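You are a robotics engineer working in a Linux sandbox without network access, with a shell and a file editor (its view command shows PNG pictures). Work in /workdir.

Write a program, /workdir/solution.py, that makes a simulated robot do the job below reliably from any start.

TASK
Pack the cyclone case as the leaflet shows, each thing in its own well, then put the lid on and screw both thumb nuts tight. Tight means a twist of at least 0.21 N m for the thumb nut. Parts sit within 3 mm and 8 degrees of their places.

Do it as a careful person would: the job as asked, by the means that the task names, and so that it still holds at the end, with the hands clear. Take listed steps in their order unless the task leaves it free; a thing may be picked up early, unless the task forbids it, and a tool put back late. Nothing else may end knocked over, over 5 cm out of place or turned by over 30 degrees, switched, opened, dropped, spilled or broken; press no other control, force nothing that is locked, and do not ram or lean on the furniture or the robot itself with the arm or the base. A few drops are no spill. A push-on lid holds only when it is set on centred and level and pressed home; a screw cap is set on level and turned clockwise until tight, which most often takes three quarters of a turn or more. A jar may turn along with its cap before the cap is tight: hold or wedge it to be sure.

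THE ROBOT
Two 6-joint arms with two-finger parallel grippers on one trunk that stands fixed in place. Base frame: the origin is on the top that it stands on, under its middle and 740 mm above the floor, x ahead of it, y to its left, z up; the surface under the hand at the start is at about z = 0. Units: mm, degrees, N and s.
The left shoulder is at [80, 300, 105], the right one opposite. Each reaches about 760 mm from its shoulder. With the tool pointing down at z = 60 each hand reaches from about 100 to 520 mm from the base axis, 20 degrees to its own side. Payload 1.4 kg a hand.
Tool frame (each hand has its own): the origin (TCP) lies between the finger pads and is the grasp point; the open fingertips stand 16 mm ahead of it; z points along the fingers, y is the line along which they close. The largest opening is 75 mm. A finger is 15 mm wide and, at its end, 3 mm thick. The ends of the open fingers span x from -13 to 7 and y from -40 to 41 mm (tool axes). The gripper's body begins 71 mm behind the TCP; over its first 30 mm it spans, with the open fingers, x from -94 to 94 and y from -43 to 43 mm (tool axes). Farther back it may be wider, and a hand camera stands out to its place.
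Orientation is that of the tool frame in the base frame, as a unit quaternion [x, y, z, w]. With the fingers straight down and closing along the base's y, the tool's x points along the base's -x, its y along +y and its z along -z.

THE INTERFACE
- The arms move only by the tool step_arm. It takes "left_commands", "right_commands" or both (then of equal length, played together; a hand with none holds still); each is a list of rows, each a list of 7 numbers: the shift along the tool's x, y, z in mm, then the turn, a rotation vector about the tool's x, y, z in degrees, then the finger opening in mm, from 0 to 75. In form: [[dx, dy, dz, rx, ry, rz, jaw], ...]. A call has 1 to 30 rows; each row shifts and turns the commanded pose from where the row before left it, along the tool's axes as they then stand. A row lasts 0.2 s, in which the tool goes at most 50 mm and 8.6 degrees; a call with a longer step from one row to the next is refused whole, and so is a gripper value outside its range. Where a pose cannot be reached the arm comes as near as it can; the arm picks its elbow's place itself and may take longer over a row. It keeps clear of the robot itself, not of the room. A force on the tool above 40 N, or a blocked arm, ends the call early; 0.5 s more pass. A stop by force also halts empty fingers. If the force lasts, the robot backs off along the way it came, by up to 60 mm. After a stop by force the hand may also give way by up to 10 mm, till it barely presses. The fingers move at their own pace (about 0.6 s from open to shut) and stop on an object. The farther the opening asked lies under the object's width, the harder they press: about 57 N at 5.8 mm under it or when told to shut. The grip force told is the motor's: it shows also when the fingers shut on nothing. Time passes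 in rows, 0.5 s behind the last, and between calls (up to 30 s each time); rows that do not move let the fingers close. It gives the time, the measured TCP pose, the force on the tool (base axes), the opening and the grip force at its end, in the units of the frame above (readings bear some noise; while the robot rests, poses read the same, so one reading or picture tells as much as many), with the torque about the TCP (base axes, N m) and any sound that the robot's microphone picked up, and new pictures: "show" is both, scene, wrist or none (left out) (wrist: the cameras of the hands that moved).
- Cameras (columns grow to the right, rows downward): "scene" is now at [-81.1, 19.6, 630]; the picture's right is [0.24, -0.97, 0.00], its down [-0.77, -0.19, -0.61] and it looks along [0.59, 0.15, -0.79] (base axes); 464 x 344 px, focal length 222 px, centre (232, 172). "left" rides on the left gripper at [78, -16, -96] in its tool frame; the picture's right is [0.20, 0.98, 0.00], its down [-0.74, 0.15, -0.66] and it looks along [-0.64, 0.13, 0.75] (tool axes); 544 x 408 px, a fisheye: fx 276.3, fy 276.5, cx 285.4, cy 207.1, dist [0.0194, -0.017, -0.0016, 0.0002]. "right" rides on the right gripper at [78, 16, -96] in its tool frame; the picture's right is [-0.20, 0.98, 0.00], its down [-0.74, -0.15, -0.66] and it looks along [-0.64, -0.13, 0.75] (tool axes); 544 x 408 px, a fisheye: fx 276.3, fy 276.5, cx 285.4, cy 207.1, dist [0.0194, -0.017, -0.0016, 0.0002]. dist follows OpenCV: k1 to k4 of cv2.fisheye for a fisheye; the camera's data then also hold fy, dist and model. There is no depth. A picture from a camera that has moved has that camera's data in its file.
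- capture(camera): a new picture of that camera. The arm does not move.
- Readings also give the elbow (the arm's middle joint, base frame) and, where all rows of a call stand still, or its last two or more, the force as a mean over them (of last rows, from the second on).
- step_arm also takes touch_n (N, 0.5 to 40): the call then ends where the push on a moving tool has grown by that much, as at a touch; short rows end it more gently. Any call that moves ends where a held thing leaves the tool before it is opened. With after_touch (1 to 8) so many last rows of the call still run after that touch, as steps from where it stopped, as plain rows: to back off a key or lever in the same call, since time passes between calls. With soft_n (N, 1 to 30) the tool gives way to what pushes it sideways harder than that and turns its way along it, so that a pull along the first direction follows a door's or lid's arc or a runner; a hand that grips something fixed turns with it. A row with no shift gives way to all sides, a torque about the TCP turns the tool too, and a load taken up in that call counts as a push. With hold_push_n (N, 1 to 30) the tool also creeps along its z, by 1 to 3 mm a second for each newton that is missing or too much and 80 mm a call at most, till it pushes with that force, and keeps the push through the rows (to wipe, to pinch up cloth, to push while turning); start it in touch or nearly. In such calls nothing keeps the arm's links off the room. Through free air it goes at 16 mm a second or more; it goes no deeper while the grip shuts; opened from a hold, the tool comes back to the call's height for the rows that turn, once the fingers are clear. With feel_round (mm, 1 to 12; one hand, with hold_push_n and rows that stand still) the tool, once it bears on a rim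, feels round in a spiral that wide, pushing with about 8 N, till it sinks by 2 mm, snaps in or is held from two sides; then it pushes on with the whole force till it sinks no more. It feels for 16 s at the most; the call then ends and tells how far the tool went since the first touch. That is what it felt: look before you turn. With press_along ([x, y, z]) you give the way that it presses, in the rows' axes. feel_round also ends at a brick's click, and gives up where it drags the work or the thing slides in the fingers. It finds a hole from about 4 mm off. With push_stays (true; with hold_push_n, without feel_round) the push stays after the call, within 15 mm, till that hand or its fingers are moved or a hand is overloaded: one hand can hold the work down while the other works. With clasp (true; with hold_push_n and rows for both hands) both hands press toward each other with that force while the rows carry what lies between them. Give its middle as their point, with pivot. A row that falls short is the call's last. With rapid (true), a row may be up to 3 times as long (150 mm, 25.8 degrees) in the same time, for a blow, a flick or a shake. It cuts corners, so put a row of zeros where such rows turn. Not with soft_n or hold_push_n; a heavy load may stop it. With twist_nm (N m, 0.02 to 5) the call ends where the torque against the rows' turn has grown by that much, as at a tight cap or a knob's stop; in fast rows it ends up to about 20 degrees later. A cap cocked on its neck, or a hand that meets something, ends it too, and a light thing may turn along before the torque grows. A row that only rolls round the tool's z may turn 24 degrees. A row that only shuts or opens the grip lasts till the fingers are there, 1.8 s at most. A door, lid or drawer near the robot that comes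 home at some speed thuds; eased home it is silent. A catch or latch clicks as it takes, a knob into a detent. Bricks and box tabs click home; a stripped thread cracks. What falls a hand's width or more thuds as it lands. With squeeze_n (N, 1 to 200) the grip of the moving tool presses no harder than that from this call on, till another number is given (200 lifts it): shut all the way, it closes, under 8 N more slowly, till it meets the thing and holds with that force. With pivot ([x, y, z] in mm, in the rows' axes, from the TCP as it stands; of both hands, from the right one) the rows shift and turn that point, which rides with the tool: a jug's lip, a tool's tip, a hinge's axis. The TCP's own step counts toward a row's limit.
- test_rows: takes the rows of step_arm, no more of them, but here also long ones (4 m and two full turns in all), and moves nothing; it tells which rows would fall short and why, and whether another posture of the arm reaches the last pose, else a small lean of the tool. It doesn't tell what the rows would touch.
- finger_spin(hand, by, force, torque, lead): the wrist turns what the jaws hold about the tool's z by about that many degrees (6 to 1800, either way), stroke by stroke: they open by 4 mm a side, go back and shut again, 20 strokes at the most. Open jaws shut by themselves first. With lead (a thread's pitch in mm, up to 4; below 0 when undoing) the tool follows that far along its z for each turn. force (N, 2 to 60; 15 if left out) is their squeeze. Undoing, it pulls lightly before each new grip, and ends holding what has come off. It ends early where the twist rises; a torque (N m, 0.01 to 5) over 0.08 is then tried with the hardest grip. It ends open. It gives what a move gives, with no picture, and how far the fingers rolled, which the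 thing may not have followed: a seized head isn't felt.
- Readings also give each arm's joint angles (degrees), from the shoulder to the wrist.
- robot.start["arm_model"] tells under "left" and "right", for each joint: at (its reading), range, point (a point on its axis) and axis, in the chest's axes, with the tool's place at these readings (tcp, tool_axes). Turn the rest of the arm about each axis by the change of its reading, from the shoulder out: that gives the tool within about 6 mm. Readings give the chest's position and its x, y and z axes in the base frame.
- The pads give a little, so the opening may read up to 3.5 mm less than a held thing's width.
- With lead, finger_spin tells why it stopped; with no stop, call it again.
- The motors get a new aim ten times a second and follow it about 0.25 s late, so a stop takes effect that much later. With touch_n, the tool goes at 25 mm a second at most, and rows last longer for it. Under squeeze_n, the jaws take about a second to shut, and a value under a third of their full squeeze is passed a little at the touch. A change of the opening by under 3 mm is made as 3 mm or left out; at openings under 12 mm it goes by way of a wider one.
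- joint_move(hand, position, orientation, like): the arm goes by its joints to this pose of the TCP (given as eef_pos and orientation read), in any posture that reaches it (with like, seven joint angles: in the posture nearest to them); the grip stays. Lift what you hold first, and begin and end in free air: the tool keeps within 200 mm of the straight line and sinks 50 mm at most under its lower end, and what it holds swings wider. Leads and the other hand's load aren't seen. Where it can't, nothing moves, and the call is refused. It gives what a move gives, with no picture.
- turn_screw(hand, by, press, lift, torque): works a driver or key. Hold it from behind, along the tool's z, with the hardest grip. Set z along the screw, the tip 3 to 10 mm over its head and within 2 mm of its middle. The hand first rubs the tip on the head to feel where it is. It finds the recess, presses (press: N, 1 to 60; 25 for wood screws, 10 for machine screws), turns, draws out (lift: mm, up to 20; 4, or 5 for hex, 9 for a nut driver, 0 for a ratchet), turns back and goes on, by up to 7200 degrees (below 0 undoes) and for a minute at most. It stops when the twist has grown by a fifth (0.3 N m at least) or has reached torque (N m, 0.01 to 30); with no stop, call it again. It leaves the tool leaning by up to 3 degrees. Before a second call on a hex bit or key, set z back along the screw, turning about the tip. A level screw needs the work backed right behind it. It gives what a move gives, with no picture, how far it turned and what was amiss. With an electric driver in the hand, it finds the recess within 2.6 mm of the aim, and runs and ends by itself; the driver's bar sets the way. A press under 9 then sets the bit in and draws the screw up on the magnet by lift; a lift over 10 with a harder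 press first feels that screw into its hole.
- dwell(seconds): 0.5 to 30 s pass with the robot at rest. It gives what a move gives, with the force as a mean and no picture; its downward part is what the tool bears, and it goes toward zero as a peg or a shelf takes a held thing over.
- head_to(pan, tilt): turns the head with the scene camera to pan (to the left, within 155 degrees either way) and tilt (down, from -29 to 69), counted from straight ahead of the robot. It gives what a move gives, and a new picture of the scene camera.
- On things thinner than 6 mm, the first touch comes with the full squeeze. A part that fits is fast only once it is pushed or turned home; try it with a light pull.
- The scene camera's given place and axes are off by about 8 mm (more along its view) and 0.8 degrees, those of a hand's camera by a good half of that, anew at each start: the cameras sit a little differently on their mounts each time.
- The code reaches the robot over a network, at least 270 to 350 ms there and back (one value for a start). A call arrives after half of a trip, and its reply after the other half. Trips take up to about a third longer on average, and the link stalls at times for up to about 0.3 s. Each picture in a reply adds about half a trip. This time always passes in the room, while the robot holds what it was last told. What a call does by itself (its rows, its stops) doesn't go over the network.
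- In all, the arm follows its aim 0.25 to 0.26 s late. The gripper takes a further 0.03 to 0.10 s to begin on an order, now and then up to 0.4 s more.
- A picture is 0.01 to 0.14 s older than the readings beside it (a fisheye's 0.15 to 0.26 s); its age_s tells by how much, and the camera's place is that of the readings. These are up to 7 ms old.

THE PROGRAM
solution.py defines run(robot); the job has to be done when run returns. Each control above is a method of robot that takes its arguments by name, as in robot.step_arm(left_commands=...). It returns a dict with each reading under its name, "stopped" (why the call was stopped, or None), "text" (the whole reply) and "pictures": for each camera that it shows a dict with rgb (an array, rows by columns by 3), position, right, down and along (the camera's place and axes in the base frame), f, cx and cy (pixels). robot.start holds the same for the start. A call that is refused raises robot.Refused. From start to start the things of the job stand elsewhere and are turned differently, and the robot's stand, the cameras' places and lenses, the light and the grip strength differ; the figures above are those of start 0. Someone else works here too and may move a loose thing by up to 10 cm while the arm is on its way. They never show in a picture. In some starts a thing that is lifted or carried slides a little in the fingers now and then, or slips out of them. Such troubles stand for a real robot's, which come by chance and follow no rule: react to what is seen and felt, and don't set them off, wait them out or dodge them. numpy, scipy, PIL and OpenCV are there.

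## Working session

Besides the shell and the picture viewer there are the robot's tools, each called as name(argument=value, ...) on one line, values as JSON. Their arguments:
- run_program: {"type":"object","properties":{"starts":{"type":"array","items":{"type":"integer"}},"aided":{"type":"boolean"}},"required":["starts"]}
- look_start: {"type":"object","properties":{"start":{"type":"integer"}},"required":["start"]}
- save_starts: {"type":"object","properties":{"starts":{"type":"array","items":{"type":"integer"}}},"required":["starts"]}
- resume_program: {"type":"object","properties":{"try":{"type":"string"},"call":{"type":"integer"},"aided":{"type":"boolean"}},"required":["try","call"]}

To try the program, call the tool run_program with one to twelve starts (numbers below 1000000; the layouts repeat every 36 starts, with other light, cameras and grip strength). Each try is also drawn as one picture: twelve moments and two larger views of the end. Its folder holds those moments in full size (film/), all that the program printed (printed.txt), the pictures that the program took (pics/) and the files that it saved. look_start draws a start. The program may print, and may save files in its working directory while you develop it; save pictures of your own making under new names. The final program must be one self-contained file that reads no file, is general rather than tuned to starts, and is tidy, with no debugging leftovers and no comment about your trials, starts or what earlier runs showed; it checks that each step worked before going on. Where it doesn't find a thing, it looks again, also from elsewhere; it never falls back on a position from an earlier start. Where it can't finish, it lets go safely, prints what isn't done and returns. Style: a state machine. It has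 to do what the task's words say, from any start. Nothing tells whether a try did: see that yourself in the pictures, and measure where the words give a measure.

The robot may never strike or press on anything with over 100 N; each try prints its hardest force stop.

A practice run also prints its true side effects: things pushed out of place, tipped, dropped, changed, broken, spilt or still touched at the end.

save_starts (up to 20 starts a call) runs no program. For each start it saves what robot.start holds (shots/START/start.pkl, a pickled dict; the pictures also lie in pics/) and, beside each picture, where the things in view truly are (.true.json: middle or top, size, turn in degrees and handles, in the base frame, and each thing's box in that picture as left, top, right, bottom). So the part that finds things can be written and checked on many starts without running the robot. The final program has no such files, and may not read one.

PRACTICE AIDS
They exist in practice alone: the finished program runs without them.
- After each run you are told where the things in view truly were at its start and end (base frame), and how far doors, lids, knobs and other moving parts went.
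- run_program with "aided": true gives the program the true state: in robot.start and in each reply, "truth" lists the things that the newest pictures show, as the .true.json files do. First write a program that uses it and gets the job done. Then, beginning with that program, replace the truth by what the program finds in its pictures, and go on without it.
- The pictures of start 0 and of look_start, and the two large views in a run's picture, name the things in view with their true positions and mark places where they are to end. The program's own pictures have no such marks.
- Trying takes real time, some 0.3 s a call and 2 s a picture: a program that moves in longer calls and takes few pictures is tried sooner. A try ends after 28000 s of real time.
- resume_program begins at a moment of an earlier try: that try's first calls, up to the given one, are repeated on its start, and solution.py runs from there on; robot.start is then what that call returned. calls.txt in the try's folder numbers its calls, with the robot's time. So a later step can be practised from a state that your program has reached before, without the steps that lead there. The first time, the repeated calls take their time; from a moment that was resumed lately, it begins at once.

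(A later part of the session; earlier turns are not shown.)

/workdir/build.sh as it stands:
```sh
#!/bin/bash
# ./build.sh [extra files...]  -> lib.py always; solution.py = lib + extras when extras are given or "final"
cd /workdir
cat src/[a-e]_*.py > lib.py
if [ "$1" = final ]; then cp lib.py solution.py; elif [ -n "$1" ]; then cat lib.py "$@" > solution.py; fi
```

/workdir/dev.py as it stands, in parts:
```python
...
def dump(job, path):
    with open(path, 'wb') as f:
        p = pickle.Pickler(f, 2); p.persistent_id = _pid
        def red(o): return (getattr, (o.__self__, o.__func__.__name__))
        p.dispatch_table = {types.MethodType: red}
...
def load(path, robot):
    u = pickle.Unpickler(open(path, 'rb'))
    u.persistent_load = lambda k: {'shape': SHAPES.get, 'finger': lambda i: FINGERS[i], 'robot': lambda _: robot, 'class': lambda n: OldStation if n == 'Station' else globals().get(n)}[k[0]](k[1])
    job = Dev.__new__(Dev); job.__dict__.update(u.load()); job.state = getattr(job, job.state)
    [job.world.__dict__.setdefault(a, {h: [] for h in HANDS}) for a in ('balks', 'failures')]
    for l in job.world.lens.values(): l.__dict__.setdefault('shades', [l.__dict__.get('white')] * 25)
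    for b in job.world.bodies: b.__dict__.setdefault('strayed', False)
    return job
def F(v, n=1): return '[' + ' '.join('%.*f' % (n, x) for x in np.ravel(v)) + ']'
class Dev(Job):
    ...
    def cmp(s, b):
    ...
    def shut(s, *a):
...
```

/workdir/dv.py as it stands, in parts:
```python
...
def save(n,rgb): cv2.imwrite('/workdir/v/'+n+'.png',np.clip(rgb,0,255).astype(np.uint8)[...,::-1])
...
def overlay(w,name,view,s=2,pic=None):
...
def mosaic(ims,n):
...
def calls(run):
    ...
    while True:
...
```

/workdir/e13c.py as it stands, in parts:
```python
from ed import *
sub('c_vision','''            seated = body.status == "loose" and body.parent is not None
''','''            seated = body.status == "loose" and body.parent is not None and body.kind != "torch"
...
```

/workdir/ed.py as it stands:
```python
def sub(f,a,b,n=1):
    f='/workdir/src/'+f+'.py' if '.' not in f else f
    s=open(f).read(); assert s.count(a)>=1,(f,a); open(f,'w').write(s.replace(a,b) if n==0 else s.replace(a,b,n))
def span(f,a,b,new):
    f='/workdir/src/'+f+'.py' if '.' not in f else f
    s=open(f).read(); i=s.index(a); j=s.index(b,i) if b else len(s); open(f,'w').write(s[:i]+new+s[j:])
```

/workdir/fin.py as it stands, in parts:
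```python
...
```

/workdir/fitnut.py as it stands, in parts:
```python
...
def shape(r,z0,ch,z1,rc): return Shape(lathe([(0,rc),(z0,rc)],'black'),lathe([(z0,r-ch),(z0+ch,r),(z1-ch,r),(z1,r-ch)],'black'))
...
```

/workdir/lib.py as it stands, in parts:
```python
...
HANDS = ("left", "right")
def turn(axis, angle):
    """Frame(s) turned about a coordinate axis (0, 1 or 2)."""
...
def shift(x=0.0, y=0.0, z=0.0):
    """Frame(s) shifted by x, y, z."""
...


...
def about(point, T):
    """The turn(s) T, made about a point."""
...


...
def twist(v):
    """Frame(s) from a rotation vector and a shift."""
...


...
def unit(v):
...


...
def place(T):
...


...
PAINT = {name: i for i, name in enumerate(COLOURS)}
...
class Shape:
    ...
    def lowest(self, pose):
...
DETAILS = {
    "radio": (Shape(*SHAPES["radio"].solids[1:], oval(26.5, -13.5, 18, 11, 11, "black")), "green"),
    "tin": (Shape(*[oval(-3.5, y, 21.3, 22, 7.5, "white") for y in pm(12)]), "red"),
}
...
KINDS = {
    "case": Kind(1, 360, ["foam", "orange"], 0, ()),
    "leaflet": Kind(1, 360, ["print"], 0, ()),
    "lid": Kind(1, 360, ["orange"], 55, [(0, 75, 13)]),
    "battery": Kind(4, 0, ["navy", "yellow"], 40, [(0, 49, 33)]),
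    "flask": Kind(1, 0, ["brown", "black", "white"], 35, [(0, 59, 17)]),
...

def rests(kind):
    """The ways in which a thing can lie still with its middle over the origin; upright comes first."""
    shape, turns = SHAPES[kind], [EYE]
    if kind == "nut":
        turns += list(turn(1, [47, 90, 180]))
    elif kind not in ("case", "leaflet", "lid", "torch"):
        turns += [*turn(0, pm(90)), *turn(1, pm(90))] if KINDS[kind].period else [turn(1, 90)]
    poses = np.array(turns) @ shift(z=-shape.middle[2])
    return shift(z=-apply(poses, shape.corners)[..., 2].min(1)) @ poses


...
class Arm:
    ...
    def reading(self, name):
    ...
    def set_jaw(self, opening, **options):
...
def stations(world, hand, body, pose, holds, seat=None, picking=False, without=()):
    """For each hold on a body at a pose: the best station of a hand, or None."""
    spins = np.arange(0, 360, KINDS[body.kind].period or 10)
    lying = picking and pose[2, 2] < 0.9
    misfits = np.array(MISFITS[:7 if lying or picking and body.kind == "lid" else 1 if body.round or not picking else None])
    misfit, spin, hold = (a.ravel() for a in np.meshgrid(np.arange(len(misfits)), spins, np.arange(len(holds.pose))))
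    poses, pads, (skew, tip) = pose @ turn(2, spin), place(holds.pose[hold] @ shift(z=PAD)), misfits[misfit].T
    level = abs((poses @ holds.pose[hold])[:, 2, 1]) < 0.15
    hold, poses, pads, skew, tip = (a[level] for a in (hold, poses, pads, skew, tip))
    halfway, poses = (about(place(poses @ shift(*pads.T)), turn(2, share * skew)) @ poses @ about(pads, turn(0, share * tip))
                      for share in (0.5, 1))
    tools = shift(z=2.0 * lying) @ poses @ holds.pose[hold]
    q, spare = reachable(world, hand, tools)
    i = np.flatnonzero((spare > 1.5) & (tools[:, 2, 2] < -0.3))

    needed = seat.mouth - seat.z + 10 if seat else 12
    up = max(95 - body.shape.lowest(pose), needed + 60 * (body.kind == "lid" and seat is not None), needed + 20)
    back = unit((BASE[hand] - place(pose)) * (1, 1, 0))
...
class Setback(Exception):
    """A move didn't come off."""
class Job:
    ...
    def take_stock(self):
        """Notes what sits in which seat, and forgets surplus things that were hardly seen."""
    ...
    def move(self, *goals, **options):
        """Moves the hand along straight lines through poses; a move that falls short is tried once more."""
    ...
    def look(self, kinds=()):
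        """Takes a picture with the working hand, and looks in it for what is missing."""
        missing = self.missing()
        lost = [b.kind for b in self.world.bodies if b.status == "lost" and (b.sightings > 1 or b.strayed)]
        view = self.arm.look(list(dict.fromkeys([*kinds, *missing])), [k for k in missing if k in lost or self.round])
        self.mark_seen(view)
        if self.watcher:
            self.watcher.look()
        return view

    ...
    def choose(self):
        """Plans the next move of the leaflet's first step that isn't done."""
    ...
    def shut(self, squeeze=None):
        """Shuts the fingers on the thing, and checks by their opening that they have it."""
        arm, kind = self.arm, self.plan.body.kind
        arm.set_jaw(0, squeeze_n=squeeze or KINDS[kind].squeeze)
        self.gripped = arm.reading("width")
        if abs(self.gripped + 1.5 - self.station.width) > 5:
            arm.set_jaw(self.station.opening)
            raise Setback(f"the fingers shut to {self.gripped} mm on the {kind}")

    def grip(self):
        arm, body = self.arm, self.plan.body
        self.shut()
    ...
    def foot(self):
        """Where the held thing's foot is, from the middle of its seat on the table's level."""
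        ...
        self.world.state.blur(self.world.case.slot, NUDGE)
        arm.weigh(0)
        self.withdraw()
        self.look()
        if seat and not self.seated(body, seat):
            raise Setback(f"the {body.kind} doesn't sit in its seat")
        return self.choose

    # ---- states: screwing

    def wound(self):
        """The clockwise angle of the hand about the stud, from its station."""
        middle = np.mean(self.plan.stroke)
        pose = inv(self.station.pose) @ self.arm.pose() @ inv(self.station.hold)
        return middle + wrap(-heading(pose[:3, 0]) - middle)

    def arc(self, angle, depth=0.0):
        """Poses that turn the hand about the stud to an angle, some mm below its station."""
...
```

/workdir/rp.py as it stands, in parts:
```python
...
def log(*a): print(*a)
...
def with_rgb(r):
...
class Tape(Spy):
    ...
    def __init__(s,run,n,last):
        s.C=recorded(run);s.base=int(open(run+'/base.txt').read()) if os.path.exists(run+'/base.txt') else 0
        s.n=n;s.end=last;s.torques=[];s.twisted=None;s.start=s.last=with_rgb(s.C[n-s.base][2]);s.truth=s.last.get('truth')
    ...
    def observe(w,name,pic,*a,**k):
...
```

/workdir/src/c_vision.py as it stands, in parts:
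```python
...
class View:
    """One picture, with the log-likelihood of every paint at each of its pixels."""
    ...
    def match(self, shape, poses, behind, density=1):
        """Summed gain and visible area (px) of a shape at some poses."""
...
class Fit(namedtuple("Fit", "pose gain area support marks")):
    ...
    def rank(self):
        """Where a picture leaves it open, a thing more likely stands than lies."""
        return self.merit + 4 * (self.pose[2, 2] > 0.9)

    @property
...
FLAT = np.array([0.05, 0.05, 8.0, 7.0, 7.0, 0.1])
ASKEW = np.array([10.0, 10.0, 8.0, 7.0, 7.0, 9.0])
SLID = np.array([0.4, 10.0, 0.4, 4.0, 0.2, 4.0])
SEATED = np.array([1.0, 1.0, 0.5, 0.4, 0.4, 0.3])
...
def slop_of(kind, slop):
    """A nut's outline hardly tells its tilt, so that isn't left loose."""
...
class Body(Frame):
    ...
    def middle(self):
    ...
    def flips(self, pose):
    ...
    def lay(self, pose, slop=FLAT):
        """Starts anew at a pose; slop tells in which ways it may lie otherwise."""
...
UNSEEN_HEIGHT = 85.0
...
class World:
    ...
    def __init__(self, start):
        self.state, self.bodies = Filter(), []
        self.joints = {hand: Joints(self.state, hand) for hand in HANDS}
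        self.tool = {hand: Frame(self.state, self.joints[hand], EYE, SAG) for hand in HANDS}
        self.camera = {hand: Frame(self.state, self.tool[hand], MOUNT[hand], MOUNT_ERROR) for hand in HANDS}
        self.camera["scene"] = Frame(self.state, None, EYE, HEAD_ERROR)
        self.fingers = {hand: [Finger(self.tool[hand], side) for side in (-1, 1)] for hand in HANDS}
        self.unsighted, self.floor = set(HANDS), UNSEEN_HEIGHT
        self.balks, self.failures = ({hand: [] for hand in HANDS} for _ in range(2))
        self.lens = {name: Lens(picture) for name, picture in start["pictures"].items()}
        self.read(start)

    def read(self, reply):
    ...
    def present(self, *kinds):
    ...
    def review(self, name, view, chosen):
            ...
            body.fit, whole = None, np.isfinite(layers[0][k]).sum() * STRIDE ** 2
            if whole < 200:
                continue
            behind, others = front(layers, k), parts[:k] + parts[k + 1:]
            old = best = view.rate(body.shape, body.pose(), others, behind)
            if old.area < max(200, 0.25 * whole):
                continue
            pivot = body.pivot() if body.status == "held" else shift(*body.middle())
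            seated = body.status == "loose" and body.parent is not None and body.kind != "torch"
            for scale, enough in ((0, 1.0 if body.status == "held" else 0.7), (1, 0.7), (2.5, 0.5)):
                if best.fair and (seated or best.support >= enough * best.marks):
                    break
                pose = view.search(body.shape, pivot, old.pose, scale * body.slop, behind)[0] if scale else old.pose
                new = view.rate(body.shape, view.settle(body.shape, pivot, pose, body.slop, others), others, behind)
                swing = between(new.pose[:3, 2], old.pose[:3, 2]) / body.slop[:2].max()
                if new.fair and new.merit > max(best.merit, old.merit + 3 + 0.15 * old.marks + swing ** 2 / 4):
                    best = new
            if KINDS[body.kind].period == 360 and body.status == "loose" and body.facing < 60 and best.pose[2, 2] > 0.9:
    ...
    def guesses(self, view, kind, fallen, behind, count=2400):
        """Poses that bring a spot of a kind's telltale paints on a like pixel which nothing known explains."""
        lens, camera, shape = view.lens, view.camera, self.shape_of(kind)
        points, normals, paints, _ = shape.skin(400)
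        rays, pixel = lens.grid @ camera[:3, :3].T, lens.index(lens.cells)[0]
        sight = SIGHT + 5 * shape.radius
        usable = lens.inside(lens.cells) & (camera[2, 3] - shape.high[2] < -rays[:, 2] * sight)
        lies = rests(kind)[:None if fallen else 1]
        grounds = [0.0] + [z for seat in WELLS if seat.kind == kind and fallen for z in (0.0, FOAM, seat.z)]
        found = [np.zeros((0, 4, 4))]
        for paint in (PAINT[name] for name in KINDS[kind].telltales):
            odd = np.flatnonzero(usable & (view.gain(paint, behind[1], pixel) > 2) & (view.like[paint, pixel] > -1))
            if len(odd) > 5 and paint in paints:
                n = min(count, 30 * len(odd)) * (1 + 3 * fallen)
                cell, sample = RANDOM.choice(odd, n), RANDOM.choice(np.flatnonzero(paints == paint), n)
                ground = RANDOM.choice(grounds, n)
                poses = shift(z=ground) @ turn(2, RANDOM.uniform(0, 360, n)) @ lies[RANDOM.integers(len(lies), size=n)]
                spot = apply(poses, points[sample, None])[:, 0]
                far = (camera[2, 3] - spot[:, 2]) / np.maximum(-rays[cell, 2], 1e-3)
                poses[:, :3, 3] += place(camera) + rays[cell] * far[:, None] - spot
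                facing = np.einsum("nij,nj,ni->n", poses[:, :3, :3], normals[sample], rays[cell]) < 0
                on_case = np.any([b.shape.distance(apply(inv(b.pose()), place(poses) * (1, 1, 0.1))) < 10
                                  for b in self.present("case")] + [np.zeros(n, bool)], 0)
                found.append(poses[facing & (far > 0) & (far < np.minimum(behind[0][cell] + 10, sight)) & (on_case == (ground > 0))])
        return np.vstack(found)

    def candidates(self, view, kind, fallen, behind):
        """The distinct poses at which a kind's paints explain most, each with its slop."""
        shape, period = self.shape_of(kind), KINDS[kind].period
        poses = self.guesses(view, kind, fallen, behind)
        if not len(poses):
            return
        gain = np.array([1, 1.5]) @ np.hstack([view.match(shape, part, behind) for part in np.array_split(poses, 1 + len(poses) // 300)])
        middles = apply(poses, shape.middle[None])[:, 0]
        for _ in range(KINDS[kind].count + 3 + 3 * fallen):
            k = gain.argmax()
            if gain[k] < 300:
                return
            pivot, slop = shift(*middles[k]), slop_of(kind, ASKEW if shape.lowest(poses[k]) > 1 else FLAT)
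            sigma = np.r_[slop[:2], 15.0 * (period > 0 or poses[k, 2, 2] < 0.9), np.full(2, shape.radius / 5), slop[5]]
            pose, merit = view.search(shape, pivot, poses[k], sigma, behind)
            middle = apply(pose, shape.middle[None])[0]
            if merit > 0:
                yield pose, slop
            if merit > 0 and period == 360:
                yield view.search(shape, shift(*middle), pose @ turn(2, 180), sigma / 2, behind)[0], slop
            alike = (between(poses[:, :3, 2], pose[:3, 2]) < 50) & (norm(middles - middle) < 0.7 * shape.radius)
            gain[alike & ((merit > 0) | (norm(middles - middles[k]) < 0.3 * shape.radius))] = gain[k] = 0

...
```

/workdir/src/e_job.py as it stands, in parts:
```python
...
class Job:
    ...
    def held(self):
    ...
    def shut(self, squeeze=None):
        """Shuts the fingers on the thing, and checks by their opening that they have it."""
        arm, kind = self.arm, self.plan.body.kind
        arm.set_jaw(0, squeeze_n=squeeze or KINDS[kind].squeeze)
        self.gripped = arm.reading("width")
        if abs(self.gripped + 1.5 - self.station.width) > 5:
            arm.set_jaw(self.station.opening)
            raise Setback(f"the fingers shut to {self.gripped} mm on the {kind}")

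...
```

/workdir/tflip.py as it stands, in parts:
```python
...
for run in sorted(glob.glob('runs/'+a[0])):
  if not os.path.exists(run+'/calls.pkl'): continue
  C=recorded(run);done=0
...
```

```bash
cd /workdir; cp -r src old/src_ctx13a; cat > e13d.py <<'E'
from ed import *
sub('e_job','''        arm.set_jaw(self.station.opening)
        if seat:
            pose =''','''        arm.set_jaw(self.station.opening)
        if seat and arm.reading("width") < self.station.opening - 4:
            return self.unwedge
        if seat:
            pose =''')
sub('e_job','''    # ---- states: screwing
''','''    def unwedge(self):
        """The fingertips can't open inside a well, so the thing is raised a little."""
        self.shut()
        self.move(shift(z=5) @ self.arm.pose(), free=False, step=3)
        if self.foot()[2] > self.plan.seat.mouth:
            raise Setback("the fingers don't open")
        return self.release

    # ---- states: screwing
''')
sub('c_vision','''            seated = body.status == "loose" and body.parent is not None and body.kind != "torch"
''','''            # The torch's well is so shallow that one of its ends may have stayed on the rim.
            seated = body.status == "loose" and body.parent is not None and body.kind != "torch"
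''')
sub('b_zkit','''def rests(kind):
    """The ways in which a thing can lie still with its middle over the origin; upright comes first."""''','''def rests(kind, leaning=False):
    """The ways in which a thing can lie still, or lean on another, with its middle over the origin; upright comes first."""''')
sub('b_zkit','''if KINDS[kind].period else [turn(1, 90)]
''','''if KINDS[kind].period else [turn(1, 90)]
        turns += [*turn(0, (35, 60, -35, -60)[:4 if KINDS[kind].period else 2])] * leaning
''')
sub('c_vision','''        lies = rests(kind)[:None if fallen else 1]''','''        lies = rests(kind, self.thorough)[:None if fallen else 1]''')
sub('c_vision','''            pivot, slop = shift(*middles[k]), slop_of(kind, ASKEW if shape.lowest(poses[k]) > 1 else FLAT)
''','''            flat = shape.lowest(poses[k]) < 1 and (kind == "nut" or abs(poses[k, 2, :3]).max() > 0.99)
            pivot, slop = shift(*middles[k]), slop_of(kind, FLAT if flat else ASKEW)
''')
sub('c_vision','''        self.unsighted, self.floor = set(HANDS), UNSEEN_HEIGHT
''','''        self.unsighted, self.floor, self.thorough = set(HANDS), UNSEEN_HEIGHT, False
''')
sub('e_job','''        missing = self.missing()
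        lost = [''','''        missing, self.world.thorough = self.missing(), self.round > 0
        lost = [''')
sub('d_plan','''    level = abs((poses @ holds.pose[hold])[:, 2, 1]) < 0.15
    hold, poses, pads, skew, tip = (a[level] for a in (hold, poses, pads, skew, tip))
''','''    closing = (poses @ holds.pose[hold])[:, :3, 1]
    leans = lying and not body.round and abs(pose[2, :3]).max() < 0.99
    level = abs(closing[:, 2]) < (0.72 if leans else 0.15)
    hold, poses, pads, skew, tip, closing = (a[level] for a in (hold, poses, pads, skew, tip, closing))
    if leans:
        levelling = unit(np.cross(Z, closing)) * np.degrees(np.arcsin(closing[:, 2:]))
        poses = about(place(poses @ shift(*pads.T)), twist(np.pad(levelling, ((0, 0), (0, 3))))) @ poses
''')
E
PYTHONPATH=. python e13d.py; ./build.sh; sed -i "s/    for b in job.world.bodies: b.__dict__.setdefault('strayed', False)/&\n    job.world.__dict__.setdefault('thorough', False)/" dev.py
cat > tlean.py <<'E'
"""python tlean.py RUN ck first last: passive replay with leaning hypotheses from call `first`; then plans"""
import sys
a=sys.argv[1:];sys.argv=['x'];exec(open('rp.py').read())
run=glob.glob('runs/'+a[0])[0];first,begin,last=map(int,a[1:4])
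ck=sorted(glob.glob(run+'/ck_%04d_*'%first),key=os.path.getmtime)[-1];rb=Tape(run,first,last);job=load(ck,rb);w=job.world;ims=[]
for n in range(first+1,last+1):
    name,k,r=rb.C[n];w.read(r);w.thorough=n>=begin
    for c,p in with_rgb(r)['pictures'].items():
        missing=job.missing();t=time.time()
        v=w.observe(c,p,missing,missing);rb.truth=r.get('truth')
        print(n,c,"%.1fs"%(time.time()-t),missing,*["%s %s s%d |"%(job.cmp(b),F(b.middle(),0),b.sightings) for b in w.present('tin','bandage') if b.status!='packed' and b.strayed],flush=True)
    if not job.missing(): break
job.take_stock();print(job.missing());dump(job,'/tmp/lean_%s.pkl'%a[0])
job.choose();p=job.plan;print(p and (p.cost,p.body.kind,p.pick.hand,p.pick.opening,p.pick.width,F((p.pick.pose@p.pick.hold)[:3,1:3].T,2),p.seat,p.goal is not None and F(p.goal[2,:3])))
E
(python tlean.py 038_start10 316 316 453 > /tmp/a.txt 2>&1 & python tlean.py 038_start28 275 275 408 > /tmp/b.txt 2>&1; wait); cut -c1-230 /tmp/a.txt | head -40;  cut -c1-230 /tmp/b.txt | head -40
```

```text
320 right 1.4s ['tin', 'bandage'] bandage loose fit 2.5 56/65 err [1.1 -1.0 5.9] tilt 57/57 [348 -103 34] s1 | tin loose fit 1.1 117/135 err [0.6 -0.2 0.8] tilt 56/56 [301 -72 28] s1 |
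322 right 2.1s ['tin', 'bandage'] bandage loose fit 3.0 51/58 err [0.8 0.1 1.3] tilt 56/57 [349 -104 29] s2 | tin loose fit 0.8 128/138 err [0.6 -0.2 0.6] tilt 56/56 [301 -72 28] s2 |
[]
(np.float64(79.3942092906875), 'tin', 'right', np.float64(75.0), np.float64(60.0), '[-0.65 0.76 -0.00 0.53 0.46 -0.72]', None, '[1.0 0.0 0.0]')
277 left 1.5s ['tin', 'bandage'] bandage loose fit 3.0 64/68 err [-0.5 -1.6 5.7] tilt 52/53 [379 -81 35] s1 | tin loose fit 0.9 108/116 err [0.4 0.5 -1.0] tilt 56/57 [312 -76 26] s1 |
280 left 2.3s ['tin', 'bandage'] bandage loose fit 2.7 63/73 err [-0.5 0.1 1.3] tilt 52/53 [380 -82 30] s2 | tin loose fit 1.4 61/85 err [0.1 0.3 0.4] tilt 56/57 [312 -76 27] s2 |
[]
(np.float64(16.971082133855504), 'tin', 'left', np.float64(65.2), np.int64(24), '[-0.72 0.61 -0.34 0.55 0.19 -0.81]', Seat(kind='tin', x=56.0, y=-25, z=12.0, mouth=40.0), False)
```

```bash
cd /workdir; cat > x13.py <<'E'
STOP_AT=lambda j: j.robot.n>900 or sum(j.setbacks.values())>20 or len(j.packed)>=15
DROP.update({'tin':1})
E
./build.sh spy.py dev.py x13.py; python -c "import ast;ast.parse(open('solution.py').read())"
```

```text
(no output)
```

run_program(starts=[10,28], aided=true)

```text
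start 10: the program ran to its end; ended at 900 s after 423 calls; force stops 0; side effects: none; picture: runs/039_start10/film.png
truly, at the start (base frame, mm): cyclone case middle [403.0, 120.0, 51.0], turned -135.0 degrees; large battery middle [265.0, -136.0, 31.0], turned -128.0 degrees; large battery middle [184.0, -26.0, 31.0], turned -130.0 degrees; large battery middle [265.0, 18.0, 31.0], turned -135.0 degrees; large battery middle [382.0, -88.0, 31.0], turned 43.0 degrees; tablet tube middle [237.0, 178.0, 33.0], turned -32.0 degrees; antiseptic flask middle [708.0, 226.0, 33.0], turned 43.0 degrees; pocket radio middle [173.0, 53.0, 31.0], turned -45.0 degrees; pocket torch middle [202.0, 81.0, 15.0], turned -45.0 degrees; flat sardine tin middle [610.0, 245.0, 30.0], turned 120.0 degrees; flat sardine tin middle [265.0, -39.0, 30.0], turned -135.0 degrees; storm candle middle [507.0, 33.0, 29.0], turned -60.0 degrees; storm candle middle [678.0, 350.0, 29.0], turned -137.0 degrees; storm candle middle [349.0, 290.0, 29.0], turned -141.0 degrees; storm matchbox middle [244.0, -18.0, 27.0], turned -135.0 degrees; bandage roll middle [318.0, -77.0, 27.0], turned 52.0 degrees
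truly, at the end (base frame, mm): cyclone case middle [403.0, 120.0, 51.0], turned -135.0 degrees; large battery middle [438.0, 56.0, 43.0], turned 80.0 degrees; large battery middle [501.0, 119.0, 43.0], turned -33.0 degrees; large battery middle [532.0, 149.0, 43.0], turned 33.0 degrees; tablet tube middle [408.0, 26.0, 45.0], turned 129.0 degrees; antiseptic flask middle [378.0, -5.0, 45.0], turned 167.0 degrees; pocket radio middle [459.0, 147.0, 43.0], turned -135.0 degrees; pocket torch middle [379.0, 66.0, 41.0], turned -135.0 degrees; flat sardine tin middle [347.0, 98.0, 42.0], turned 45.0 degrees; flat sardine tin middle [424.0, 178.0, 42.0], turned 45.0 degrees; storm candle middle [363.0, 179.0, 41.0], turned -97.0 degrees; storm candle middle [394.0, 213.0, 41.0], turned 170.0 degrees; storm candle middle [429.0, 246.0, 41.0], turned -68.0 degrees; storm matchbox middle [323.0, 140.0, 39.0], turned 45.0 degrees; bandage roll middle [282.0, 99.0, 39.0], turned -36.0 degrees; orange lid middle [564.0, 506.0, 44.0], turned 21.0 degrees
packed 15 tight dict_values([]) setbacks 1 calls 423

start 28: the program ran to its end; ended at 1271 s after 502 calls; force stops 0; side effects: none; picture: runs/039_start28/film.png
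truly, at the start (base frame, mm): cyclone case middle [403.0, 120.0, 51.0], turned -135.0 degrees; large battery middle [279.0, -81.0, 31.0], turned 135.0 degrees; large battery middle [209.0, -203.0, 31.0], turned -130.0 degrees; large battery middle [265.0, 18.0, 31.0], turned -135.0 degrees; large battery middle [166.0, -99.0, 31.0], turned -64.0 degrees; tablet tube middle [352.0, 276.0, 33.0], turned 12.0 degrees; antiseptic flask middle [730.0, 184.0, 33.0], turned -104.0 degrees; pocket radio middle [148.0, 22.0, 31.0], turned -31.0 degrees; pocket torch middle [180.0, 92.0, 15.0], turned -43.0 degrees; flat sardine tin middle [649.0, 259.0, 30.0], turned -130.0 degrees; flat sardine tin middle [265.0, -39.0, 30.0], turned -135.0 degrees; storm candle middle [625.0, 151.0, 29.0], turned 102.0 degrees; storm candle middle [449.0, 301.0, 29.0], turned -135.0 degrees; storm candle middle [417.0, 334.0, 29.0], turned -138.0 degrees; storm matchbox middle [230.0, 31.0, 27.0], turned -139.0 degrees; bandage roll middle [336.0, -53.0, 27.0], turned 45.0 degrees
truly, at the end (base frame, mm): cyclone case middle [403.0, 120.0, 51.0], turned -135.0 degrees; large battery middle [532.0, 149.0, 43.0], turned 143.0 degrees; large battery middle [501.0, 117.0, 43.0], turned -140.0 degrees; large battery middle [470.0, 87.0, 43.0], turned -47.0 degrees; large battery middle [440.0, 56.0, 43.0], turned -158.0 degrees; tablet tube middle [408.0, 26.0, 45.0], turned 126.0 degrees; antiseptic flask middle [377.0, -6.0, 45.0], turned -115.0 degrees; pocket radio middle [459.0, 147.0, 43.0], turned -135.0 degrees; pocket torch middle [379.0, 65.0, 41.0], turned -135.0 degrees; flat sardine tin middle [649.0, 259.0, 30.0], turned -130.0 degrees; flat sardine tin middle [309.0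, -68.0, 27.0], turned -129.0 degrees; storm candle middle [625.0, 151.0, 29.0], turned 102.0 degrees; storm candle middle [449.0, 301.0, 29.0], turned -135.0 degrees; storm candle middle [417.0, 334.0, 29.0], turned -138.0 degrees; storm matchbox middle [230.0, 31.0, 27.0], turned -139.0 degrees; bandage roll middle [371.0, -81.0, 29.0], turned 45.0 degrees
Not done: tin, tin, candle, candle, candle, bandage, matchbox, lid, nut, nut
packed 8 tight dict_values([]) setbacks 3 calls 502
```

```bash
cd /workdir; python fin.py 039; for s in 10 28; do echo == $s; sed -n '/DROP tin/,$p' runs/039_start$s/log.txt | grep -v "plunge\|lower\|survey > survey\|look $" | cut -c1-170 | head -$((s==10?12:60)); done
```

```text
039_start28 torch [0.9 -1.0 0.0 179.0 502.0 41.0]
== 10
[261 585] DROP tin
[264 590] SETBACK lift Setback('dropped on purpose')
[264 590] lift > recover  cpu 0
[267 594]    look tin loose fit 2.0 96/130 err [0.1 0.9 0.0] tilt 0/0 +tin[292 -46 30]
[267 594] recover > choose  cpu 1
[267 594] choose > survey  cpu 0
[269 598] survey > choose  cpu 0
[269 598] choose > approach tin left cost 16 lean 0 open 32 at [292 -46 30] -> (-56.0, -25) cpu 3
[272 612]    look tin loose fit 3.1 79/97 err [0.1 0.8 0.0] tilt 0/0
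[274 615]    look tin loose fit 2.7 79/109 err [0.1 0.8 0.0] tilt 0/0
[277 621] approach > grip  cpu 1
[277 621]    at [-0.3 0.2 -1.1]
== 28
[354 815] DROP tin
[357 820] SETBACK lift Setback('dropped on purpose')
[357 820] lift > recover  cpu 0
[360 824]    look tin lost fit 2.6 106/150 err [8.1 -31.4 97.4] tilt 52/56 -bandage
[360 824] recover > choose  cpu 1
[360 824] choose > survey  cpu 0
[365 842]    look  +bandage[379 -83 30]
[400 965]    look  -bandage
[402 972]    look  +bandage[750 617 26]
[404 977]    look  -bandage
[457 1135]    look  +tin[317 -73 26]
[462 1153]    look  +bandage[378 -85 29] -lid -nut
[467 1171]    look  +lid[590 475 42]
[478 1202]    look  +nut[422 -62 11]
[500 1265] survey > finish  cpu 0
[502 1270] finish > None  cpu 0
```

```bash
cd /workdir; cat > e13e.py <<'E'
from ed import *
sub('e_job','''self.missing(), self.round > 0
''','''self.missing(), bool(self.eyes)
''')
sub('c_vision','''        """Where a picture leaves it open, a thing more likely stands than lies."""
        return self.merit + 4 * (self.pose[2, 2] > 0.9)
''','''        """Where a picture leaves it open, a thing more likely stands than lies, and lies than leans."""
        return self.merit + 4 * (self.pose[2, 2] > 0.95) - 8 * (0.1 < abs(self.pose[2, 2]) < 0.95)
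''')
E
PYTHONPATH=. python e13e.py; ./build.sh; grep -n "eyes" src/e_job.py | cut -c1-160
cat > tfalls.py <<'E'
import sys,re
a=sys.argv[1:];sys.argv=['x'];exec(open('rp.py').read())
for run in sorted(r for p in a for r in glob.glob('runs/'+p)):
    if not os.path.exists(run+'/log.txt') or not os.path.exists(run+'/calls.pkl') or os.path.exists(run+'/base.txt'): continue
    for l in open(run+'/log.txt').read().split('\n'):
        if 'SETBACK' in l and ('left the' in l or 'purpose' in l):
            first=int(l[1:].split()[0]);ck=glob.glob(run+'/ck_%04d_recover*'%first)
            if not ck: continue
            rb=Tape(run,first,first+40);job=load(ck[0],rb);w=job.world;b=job.held()
            if not b: continue
            kind=b.kind;b.lay(b.pose());b.status='lost';o=[];pics=0
            for n in range(first+1,min(first+30,len(rb.C))):
                name,k,r=rb.C[n];w.read(r)
                if 'squeeze_n' in k or pics>=5: break
                for c,p in with_rgb(r)['pictures'].items():
                    missing=job.missing();lost=[x.kind for x in w.bodies if x.status=='lost' and (x.sightings>1 or x.strayed)]
                    w.thorough=pics>=1;pics+=1
                    w.observe(c,p,missing,[k for k in missing if k in lost]);rb.truth=r.get('truth');del p['rgb']
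                    o.append(' & '.join(re.sub(r'.*? (fit \S+ |unseen )','',job.cmp(x)).replace('err ','').replace('tilt ','') for x in w.present(kind) if x.strayed and x.status=='loose') or '-')
            print(run[5:],first,kind,' | '.join(o[1:4]),flush=True)
E
(timeout 560 python tfalls.py '038_start*' '037_start*' '039_start*' > /tmp/a.txt 2>&1 &  timeout 560 python tfalls.py '035_start*' '032_start*' '031_start*' > /tmp/b.txt 2>&1; wait); cat /tmp/a.txt /tmp/b.txt | cut -c1-190 | head -60
```

```text
24:        self.setbacks, self.eyes = Counter(), []
114:        missing, self.world.thorough = self.missing(), bool(self.eyes)
167:            eyes = []
169:                if self.go_look(apply(self.world.case.pose(), np.array([[x, y, 20.0]]))[0], [hand], distance + np.arange(0, 200, 50), eyes):
170:                    view = self.look() if eyes else self.arm.look()
171:                    eyes.append(place(view.camera))
180:            world.floor, self.eyes, self.round = 0.0, [], 0
182:        if self.round >= MAX_ROUNDS or len(self.eyes) >= MAX_LOOKS:
197:        if self.go_look(target, shun=[eye for eye in self.eyes if norm((eye - target)[:2]) < 250]):
198:            self.eyes.append(place(self.look().camera))
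037_start147 219 tin 165/176 [0.3 -0.2 -0.1] 90/90 | [0.3 -0.2 -0.1] 90/90 | [0.3 -0.2 -0.1] 90/90
037_start74 214 radio 71/96 [-0.4 0.0 0.9] 0/0 | 95/120 [-0.4 -0.1 0.9] 0/0 | 90/122 [-0.4 -0.1 0.8] 0/0
037_start74 230 torch 57/65 [-0.2 -0.4 -0.4] 0/16 | 40/67 [-0.2 -0.4 -0.4] 0/16 | 39/62 [-0.4 -0.7 -0.5] 0/16
037_start77 73 battery 73/85 [1.5 -0.2 -1.7] 0/0 | 77/83 [1.4 0.2 -1.7] 0/0 | 75/89 [1.4 0.2 -1.7] 0/0
037_start78 224 radio 66/77 [-0.8 0.3 0.1] 66/64 | 89/112 [-1.3 1.4 -0.0] 66/64 | 95/117 [-1.3 1.2 0.0] 65/64
037_start80 43 battery 43/64 [-0.7 0.2 -1.7] 0/0 | 27/38 [-0.4 -0.0 -1.7] 0/0 | [-0.3 -0.1 -1.7] 0/0
037_start89 458 lid 254/275  | 148/182  | 142/242 
038_start10 215 radio 86/95 [0.7 0.5 0.8] 0/0 | 97/110 [0.5 0.5 0.7] 0/0 | 122/136 [0.5 0.5 0.7] 0/0
038_start10 313 tin 116/133 [0.5 -0.2 0.8] 56/56 | 128/137 [0.6 -0.2 0.6] 56/56 | 69/83 [0.6 -0.2 0.5] 56/56
038_start21 205 radio 83/97 [0.7 0.5 1.2] 0/0 | 102/114 [0.4 0.4 1.1] 0/0 | 124/147 [0.4 0.5 1.0] 0/0
038_start21 266 tin 47/56 [0.1 0.1 -0.2] 0/0 | [0.1 0.1 -0.2] 0/0 | [0.1 0.0 -0.2] 0/0
038_start28 62 battery 48/67 [-0.2 0.1 -1.8] 0/0 | 57/75 [-0.1 0.1 -1.8] 0/0 | 30/32 [-0.1 0.1 -1.8] 0/0
038_start28 215 radio 81/95 [-0.0 0.6 0.8] 0/0 | 95/106 [-0.1 0.5 0.8] 0/0 | 85/96 [0.0 0.6 0.8] 0/0
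038_start28 272 tin 106/113 [0.4 0.5 -1.0] 56/57 | 59/81 [0.0 0.1 0.0] 57/57 | 78/101 [-0.1 0.1 -0.6] 56/57
038_start3 186 radio 81/95 [-0.0 0.4 1.2] 0/0 | 91/106 [0.0 0.4 1.2] 0/0 | 62/73 [0.1 0.4 1.2] 0/0
038_start3 249 tin 93/113 [-0.0 -0.2 -0.3] 0/0 | [-0.0 -0.2 -0.3] 0/0 | [-0.0 -0.2 -0.3] 0/0
038_start44 195 radio 57/68 [4.3 -0.9 -0.4] 90/90 | [4.3 -0.9 -0.4] 90/90 | [4.2 -0.9 -0.4] 90/90
038_start44 297 tin 87/112 [-0.0 0.4 -0.0] 0/0 | 67/76 [-0.0 0.2 0.0] 0/0 | 75/96 [-0.0 0.3 -0.1] 0/0
038_start7 215 radio 80/95 [1.0 0.1 0.9] 0/0 | 85/99 [0.9 0.1 0.9] 0/0 | 125/143 [0.9 0.1 0.8] 0/0
038_start7 285 tin 85/96 [0.9 1.1 -0.0] 0/0 | 54/73 [1.2 0.7 -0.1] 0/0 | 108/145 [1.1 0.4 -0.1] 0/0
039_start10 264 tin 90/106 [0.1 0.6 0.1] 0/0 | 79/97 [0.1 0.8 0.0] 0/0 | 80/109 [0.0 0.8 0.0] 0/0
039_start28 66 battery 49/65 [-0.4 -0.5 -0.6] 90/90 | 61/80 [-0.4 -0.5 -0.7] 90/90 | 52/63 [-3.8 7.1 -7.9] 87/90
039_start28 357 tin 116/121 [0.8 0.5 -0.2] 56/56 | 61/80 [0.7 0.4 0.3] 56/56 | 58/89 [0.7 0.3 0.2] 56/56
031_start28 171 flask 46/69 [1.0 0.0 4.5] 92/90 | 53/70 [1.0 -0.5 1.3] 90/90 | 65/96 [1.0 -0.7 1.2] 91/90
031_start33 178 radio 69/88 [-0.2 -0.2 1.1] 0/0 | 94/122 [-0.2 -0.3 1.1] 0/0 | 114/161 [-0.2 -0.2 1.1] 0/0
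031_start33 278 tin 149/156 [0.7 0.9 0.1] 90/90 | 127/140 [0.7 1.0 0.1] 90/90 | 110/153 [0.6 1.0 0.1] 90/90
032_start38 112 battery 66/85 [-0.0 1.2 -1.7] 0/0 | 62/72 [-0.0 1.3 -1.7] 0/0 | 95/105 [0.0 1.3 -1.7] 0/0
032_start38 197 flask 48/71 [0.6 0.4 0.1] 90/90 | 45/70 [0.6 0.3 0.1] 90/90 | 64/102 [0.6 0.4 0.0] 90/90
032_start42 117 battery 52/56 [0.9 0.1 -0.9] 90/90 | 27/42 [0.7 0.5 -0.9] 90/90 | 48/54 [0.8 0.3 -0.9] 90/90
032_start44 214 radio 76/94 [-0.0 -0.1 -1.2] 98/90 | 54/62 [-0.8 -0.6 -0.3] 91/90 | 50/63 [-0.7 -0.4 -0.3] 90/90
032_start44 270 radio 67/78 [4.2 -1.9 -4.4] 88/90 | 63/79 [4.1 -0.7 -2.1] 94/90 | 47/50 [4.3 -0.6 -0.4] 90/90
032_start53 102 battery 58/74 [-0.4 0.3 -6.5] 89/90 | 51/68 [0.1 0.3 -1.6] 88/90 | 68/94 [0.4 0.1 -0.8] 88/90
032_start53 132 battery 60/71 [0.4 -1.2 -0.7] 90/90 | 53/70 [0.4 -1.1 -0.7] 90/90 | 52/67 [0.4 -1.1 -0.7] 90/90
032_start53 280 torch 30/49 [2.5 0.3 5.8] 4/8 | 43/60 [1.9 0.5 3.0] 10/8 | 58/80 [1.6 0.6 1.5] 11/8
035_start31 392 tin 141/154 [-0.1 0.7 -0.1] 90/90 | 125/136 [0.1 0.9 -0.1] 90/90 | 142/164 [-1.1 0.6 -0.6] 90/90
035_start31 481 tin 141/151 [0.1 1.2 -2.2] 90/90 | 106/122 [-1.1 0.8 -0.5] 90/90 | 50/87 [-0.7 1.0 -0.2] 90/90
035_start47 393 radio 65/71 [-1.0 0.1 -1.0] 90/90 | 47/60 [5.1 -7.2 -7.8] 87/90 | 82/92 [0.9 -1.0 -0.3] 90/90
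035_start50 315 candle 20/28 [-0.3 0.1 -0.5] 0/0 & 27/36 [0.2 -0.0 -0.6] 0/0 | 15/18 [-0.3 0.0 -0.6] 0/0 & 24/33 [0.4 0.1 -0.6] 0/0 | [-0.2 0.0 -0.6] 0/0 & 29/41 [0.4 0.1 -0.7] 0/0
035_start52 60 battery 57/68 [1.1 -0.3 -2.8] 89/90 | [1.1 -0.3 -2.8] 89/90 | [1.0 -0.3 -2.9] 89/90
035_start52 320 tin 108/120 [-0.7 0.1 -0.1] 0/0 | 58/78 [-0.6 0.1 -0.1] 0/0 | 113/143 [-0.6 0.2 -0.1] 0/0
035_start52 494 lid 266/281  | 224/237  | 269/304 
035_start57 34 battery 57/67 [-0.8 -0.7 -1.6] 0/0 | 73/88 [-0.7 -0.7 -1.6] 0/0 | 68/77 [-0.6 -0.7 -1.6] 0/0
035_start57 206 torch 36/55 [-0.2 0.4 -0.4] 0/159 | 57/67 [-0.4 0.4 -0.4] 0/159 | 70/89 [-0.4 0.5 -0.3] 0/159
```

```bash
cd /workdir; cat > e13f.py <<'E'
from ed import *
sub('c_vision','''            flat = shape.lowest(poses[k]) < 1 and (kind == "nut" or abs(poses[k, 2, :3]).max() > 0.99)
            pivot, slop = shift(*middles[k]), slop_of(kind, FLAT if flat else ASKEW)
''','''            slop = ASKEW if shape.lowest(poses[k]) > 1 else LEANING if leans(poses[k]) and kind != "nut" else FLAT
            pivot, slop = shift(*middles[k]), slop_of(kind, slop)
''')
sub('c_vision','''SLID = np.array(''','''LEANING = np.array([10.0, 10.0, 8.0, 7.0, 7.0, 2.5])
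SLID = np.array(''')
sub('b_zkit','''def rests(kind, leaning=False):''','''def leans(pose):
    return abs(pose[2, :3]).max() < 0.98


def rests(kind, leaning=False):''')
sub('d_plan','''    leans = lying and not body.round and abs(pose[2, :3]).max() < 0.99
    level = abs(closing[:, 2]) < (0.72 if leans else 0.15)
''','''    askew = lying and not body.round and leans(pose)
    level = abs(closing[:, 2]) < (0.72 if askew else 0.15)
''')
sub('d_plan','''    if leans:
''','''    if askew:
''')
E
PYTHONPATH=. python e13f.py; sed -i 's/return abs(pose\[2, :3\]).max() < 0.98/return abs(pose[2, :3]).max() < 0.99/' src/b_zkit.py; ./build.sh
(timeout 560 python tfalls.py '038_start10' '038_start28' '037_start78' '039_start28' '038_start44' 031_start28 > /tmp/a.txt 2>&1 &  timeout 560 python tfalls.py '035_start47' '035_start52' '032_start44' 032_start53 035_start31 > /tmp/b.txt 2>&1; wait); cat /tmp/a.txt /tmp/b.txt | cut -c1-190 | head -60
```

```text
031_start28 171 flask 46/70 [0.9 -0.6 -0.2] 90/90 | 57/74 [0.9 -0.6 -0.2] 90/90 | 67/97 [0.9 -0.7 -0.2] 90/90
037_start78 224 radio 64/74 [1.1 0.3 -1.5] 113/64 | 87/112 [0.9 1.7 -1.9] 117/64 | 94/117 [0.7 1.4 -1.4] 116/64
038_start10 215 radio 86/95 [0.7 0.5 0.8] 0/0 | 97/109 [0.5 0.5 0.7] 0/0 | 123/137 [0.5 0.5 0.7] 0/0
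038_start10 313 tin 117/135 [0.6 -0.2 0.9] 56/56 | 128/138 [0.6 -0.2 0.6] 56/56 | 69/83 [0.6 -0.3 0.5] 56/56
038_start28 62 battery 47/66 [-0.2 0.1 -1.8] 0/0 | 50/67 [-0.2 0.1 -1.8] 0/0 | 27/28 [-0.2 0.1 -1.8] 0/0
038_start28 215 radio 81/95 [-0.0 0.6 0.8] 0/0 | 94/106 [-0.0 0.5 0.8] 0/0 | 85/96 [0.0 0.6 0.8] 0/0
038_start28 272 tin 109/117 [0.4 0.5 -0.6] 56/57 | 61/85 [0.2 0.3 0.0] 56/57 | 87/104 [0.1 0.3 -0.1] 56/57
038_start44 195 radio 75/85 [4.3 -0.6 -0.7] 91/90 | [4.3 -0.7 -0.8] 91/90 | [4.3 -0.7 -0.8] 91/90
038_start44 297 tin 87/112 [-0.0 0.3 -0.0] 0/0 | 66/79 [-0.0 0.3 -0.1] 0/0 | 73/95 [-0.1 0.4 -0.1] 0/0
039_start28 66 battery 49/65 [-0.4 -0.4 -0.6] 90/90 | 61/80 [-0.4 -0.5 -0.7] 90/90 | 53/66 [-0.5 -0.4 -0.6] 90/90
039_start28 357 tin 120/125 [0.7 0.5 0.1] 56/56 | 61/84 [0.6 0.4 0.4] 56/56 | 63/88 [0.7 0.3 0.2] 56/56
032_start44 214 radio 61/79 [-1.4 -0.6 -0.4] 90/90 | 55/65 [-1.4 -0.6 -0.3] 90/90 | 47/60 [-1.3 -0.5 -0.2] 90/90
032_start44 270 radio 41/49 [3.1 -3.2 -3.8] 93/90 | 56/69 [2.6 -3.5 -4.1] 91/90 | 47/49 [2.6 -3.6 -2.0] 91/90
032_start53 102 battery 50/72 [1.2 0.4 -0.6] 90/90 | 46/66 [1.1 0.2 -0.6] 90/90 | 69/94 [1.1 0.0 -0.5] 90/90
032_start53 132 battery 60/71 [0.4 -1.2 -0.7] 90/90 | 53/70 [0.4 -1.1 -0.7] 90/90 | 53/67 [0.4 -1.1 -0.7] 90/90
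032_start53 280 torch 27/49 [2.4 -0.0 6.0] 6/8 | 41/55 [1.7 0.4 2.7] 11/8 | 57/78 [1.3 0.5 1.2] 10/8
035_start31 392 tin 153/169 [-0.1 0.7 0.7] 90/90 | 123/132 [0.1 1.0 -0.2] 90/90 | 136/163 [-0.8 0.5 -0.4] 90/90
035_start31 481 tin 141/151 [0.2 1.2 -2.2] 90/90 | 99/119 [-0.9 0.8 -0.5] 90/90 | 51/88 [-0.5 1.1 -0.1] 90/90
035_start47 393 radio 76/87 [-1.0 0.1 -1.0] 89/90 | 48/58 [6.1 -8.0 -9.1] 86/90 | 60/89 [1.3 -2.7 -2.9] 89/90
035_start52 60 battery 55/71 [1.4 0.2 -1.8] 92/90 | [1.4 0.2 -1.8] 92/90 | [1.4 0.2 -1.8] 92/90
035_start52 320 tin 107/121 [-0.6 -0.0 -0.1] 0/0 | 58/78 [-0.6 0.1 -0.1] 0/0 | 113/142 [-0.6 0.1 -0.1] 0/0
035_start52 494 lid 268/282  | 225/237  | 269/305 
```

```bash
cd /workdir; cat > /tmp/m3.py <<'E'
import sys,re
sys.argv=['x'];exec(open('rp.py').read())
plain=View.way_round
def wr(s,body,shown,own):
    details, ground = DETAILS[body.kind]
    g,ar=s.match(details, body.flips(body.pose()), (shown[0], np.where(own, PAINT[ground], shown[1])), 3);print('     way',F(g,0),F(ar,0));return plain(s,body,shown,own)
View.way_round=wr
ims=[]
for run,first,reps in (('runs/037_start78',224,4),('runs/035_start47',393,1)):
  for rep in range(reps):
    ck=glob.glob(run+'/ck_%04d_recover*'%first)
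    rb=Tape(run,first,first+40);job=load(ck[0],rb);w=job.world;b=job.held();kind=b.kind;b.lay(b.pose());b.status='lost';pics=0
    for n in range(first+1,first+30):
        name,k,r=rb.C[n];w.read(r)
        if 'squeeze_n' in k or pics>=4: break
        for c,p in with_rgb(r)['pictures'].items():
            missing=job.missing();w.thorough=pics>=1;pics+=1
            v=w.observe(c,p,missing,missing);rb.truth=r.get('truth')
            print(run[5:],n,job.cmp(b),'z',F(b.pose()[:3,2]),'y',F(b.pose()[:3,1]),F(b.slop),'low %.0f'%b.shape.lowest(b.pose()))
            if rep==0: ims.append(dv.overlay(w,c,v,1,p['rgb']))
dv.save('o',dv.mosaic(ims,4))
E
python /tmp/m3.py | cut -c1-190
```

```text
037_start78 227 radio loose fit 2.6 47/109 err [1.0 3.2 -12.2] tilt 90/64 z [0.7 0.7 0.0] y [0.0 0.0 -1.0] [0.1 0.1 8.0 7.0 7.0 0.1] low 0
037_start78 229 radio loose fit 1.7 66/75 err [-1.0 0.3 -0.1] tilt 67/64 z [0.6 0.7 0.4] y [0.3 0.3 -0.9] [10.0 10.0 8.0 7.0 7.0 2.5] low 1
037_start78 231 radio loose fit 3.0 88/110 err [-1.3 1.2 0.0] tilt 66/64 z [0.6 0.7 0.4] y [0.3 0.3 -0.9] [10.0 10.0 8.0 7.0 7.0 2.5] low 1
     way [2992 0 -5962 -64] [1032 0 1496 215]
037_start78 233 radio loose fit 3.1 96/118 err [-1.3 1.1 0.1] tilt 65/64 z [0.6 0.7 0.4] y [0.3 0.3 -0.9] [10.0 10.0 8.0 7.0 7.0 2.5] low 1
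037_start78 227 radio loose fit 2.6 38/93 err [1.1 8.3 -12.3] tilt 90/64 z [0.7 0.7 0.0] y [-0.0 0.0 -1.0] [0.1 0.1 8.0 7.0 7.0 0.1] low -0
037_start78 229 radio loose fit 1.7 66/77 err [-0.9 0.3 0.0] tilt 67/64 z [0.6 0.7 0.4] y [0.3 0.3 -0.9] [10.0 10.0 8.0 7.0 7.0 2.5] low 1
037_start78 231 radio loose fit 2.9 87/111 err [-1.3 1.4 -0.1] tilt 66/64 z [0.6 0.7 0.4] y [0.3 0.3 -0.9] [10.0 10.0 8.0 7.0 7.0 2.5] low 1
     way [3001 0 -5948 -52] [1025 0 1492 214]
037_start78 233 radio loose fit 3.1 93/117 err [-1.3 1.3 0.0] tilt 65/64 z [0.6 0.7 0.4] y [0.3 0.3 -0.9] [10.0 10.0 8.0 7.0 7.0 2.5] low 1
037_start78 227 radio loose fit 2.6 39/94 err [1.1 7.1 -12.2] tilt 90/64 z [0.7 0.7 -0.0] y [-0.0 0.0 -1.0] [0.1 0.1 8.0 7.0 7.0 0.1] low 0
037_start78 229 radio loose fit 1.7 66/78 err [-0.9 0.3 0.1] tilt 67/64 z [0.6 0.7 0.4] y [0.3 0.3 -0.9] [10.0 10.0 8.0 7.0 7.0 2.5] low 1
037_start78 231 radio loose fit 3.0 90/112 err [-1.3 1.2 0.1] tilt 66/64 z [0.6 0.7 0.4] y [0.3 0.3 -0.9] [10.0 10.0 8.0 7.0 7.0 2.5] low 1
     way [3007 0 -5979 -57] [1027 0 1495 214]
037_start78 233 radio loose fit 3.1 96/118 err [-1.3 1.1 0.1] tilt 65/64 z [0.6 0.7 0.4] y [0.3 0.3 -0.9] [10.0 10.0 8.0 7.0 7.0 2.5] low 1
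037_start78 227 radio loose fit 2.6 39/93 err [1.1 6.7 -12.2] tilt 90/64 z [0.7 0.7 0.0] y [-0.0 0.0 -1.0] [0.1 0.1 8.0 7.0 7.0 0.1] low 0
037_start78 229 radio loose fit 1.7 64/76 err [-0.9 0.3 0.2] tilt 66/64 z [0.6 0.7 0.4] y [0.3 0.3 -0.9] [10.0 10.0 8.0 7.0 7.0 2.5] low 1
037_start78 231 radio loose fit 2.9 90/111 err [-1.3 1.2 0.1] tilt 66/64 z [0.6 0.7 0.4] y [0.3 0.3 -0.9] [10.0 10.0 8.0 7.0 7.0 2.5] low 1
     way [2982 0 -5960 -64] [1036 0 1495 215]
037_start78 233 radio loose fit 3.1 96/118 err [-1.3 1.1 0.1] tilt 65/64 z [0.6 0.7 0.4] y [0.3 0.3 -0.9] [10.0 10.0 8.0 7.0 7.0 2.5] low 1
035_start47 397 radio loose fit 3.3 72/106 err [-0.9 0.4 -0.3] tilt 90/90 z [-0.1 1.0 0.0] y [0.0 -0.0 1.0] [0.1 0.1 8.0 7.0 7.0 0.1] low -0
     way [-155 -5154 0 -4880] [138 1289 0 1222]
035_start47 401 radio loose fit 3.6 43/46 err [-1.0 0.0 -0.3] tilt 90/90 z [-0.1 1.0 0.0] y [0.0 -0.0 1.0] [0.1 0.1 8.0 7.0 7.0 0.1] low -0
035_start47 405 radio loose fit 3.4 57/79 err [-0.9 0.2 -0.2] tilt 90/90 z [-0.1 1.0 0.0] y [0.0 -0.0 1.0] [0.1 0.1 8.0 7.0 7.0 0.1] low -0
     way [72 -4424 0 -6422] [180 1106 0 1610]
035_start47 407 radio loose fit 3.4 60/76 err [-0.6 -0.2 -0.2] tilt 90/90 z [-0.1 1.0 0.0] y [0.0 -0.0 1.0] [0.1 0.1 8.0 7.0 7.0 0.1] low -0
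```

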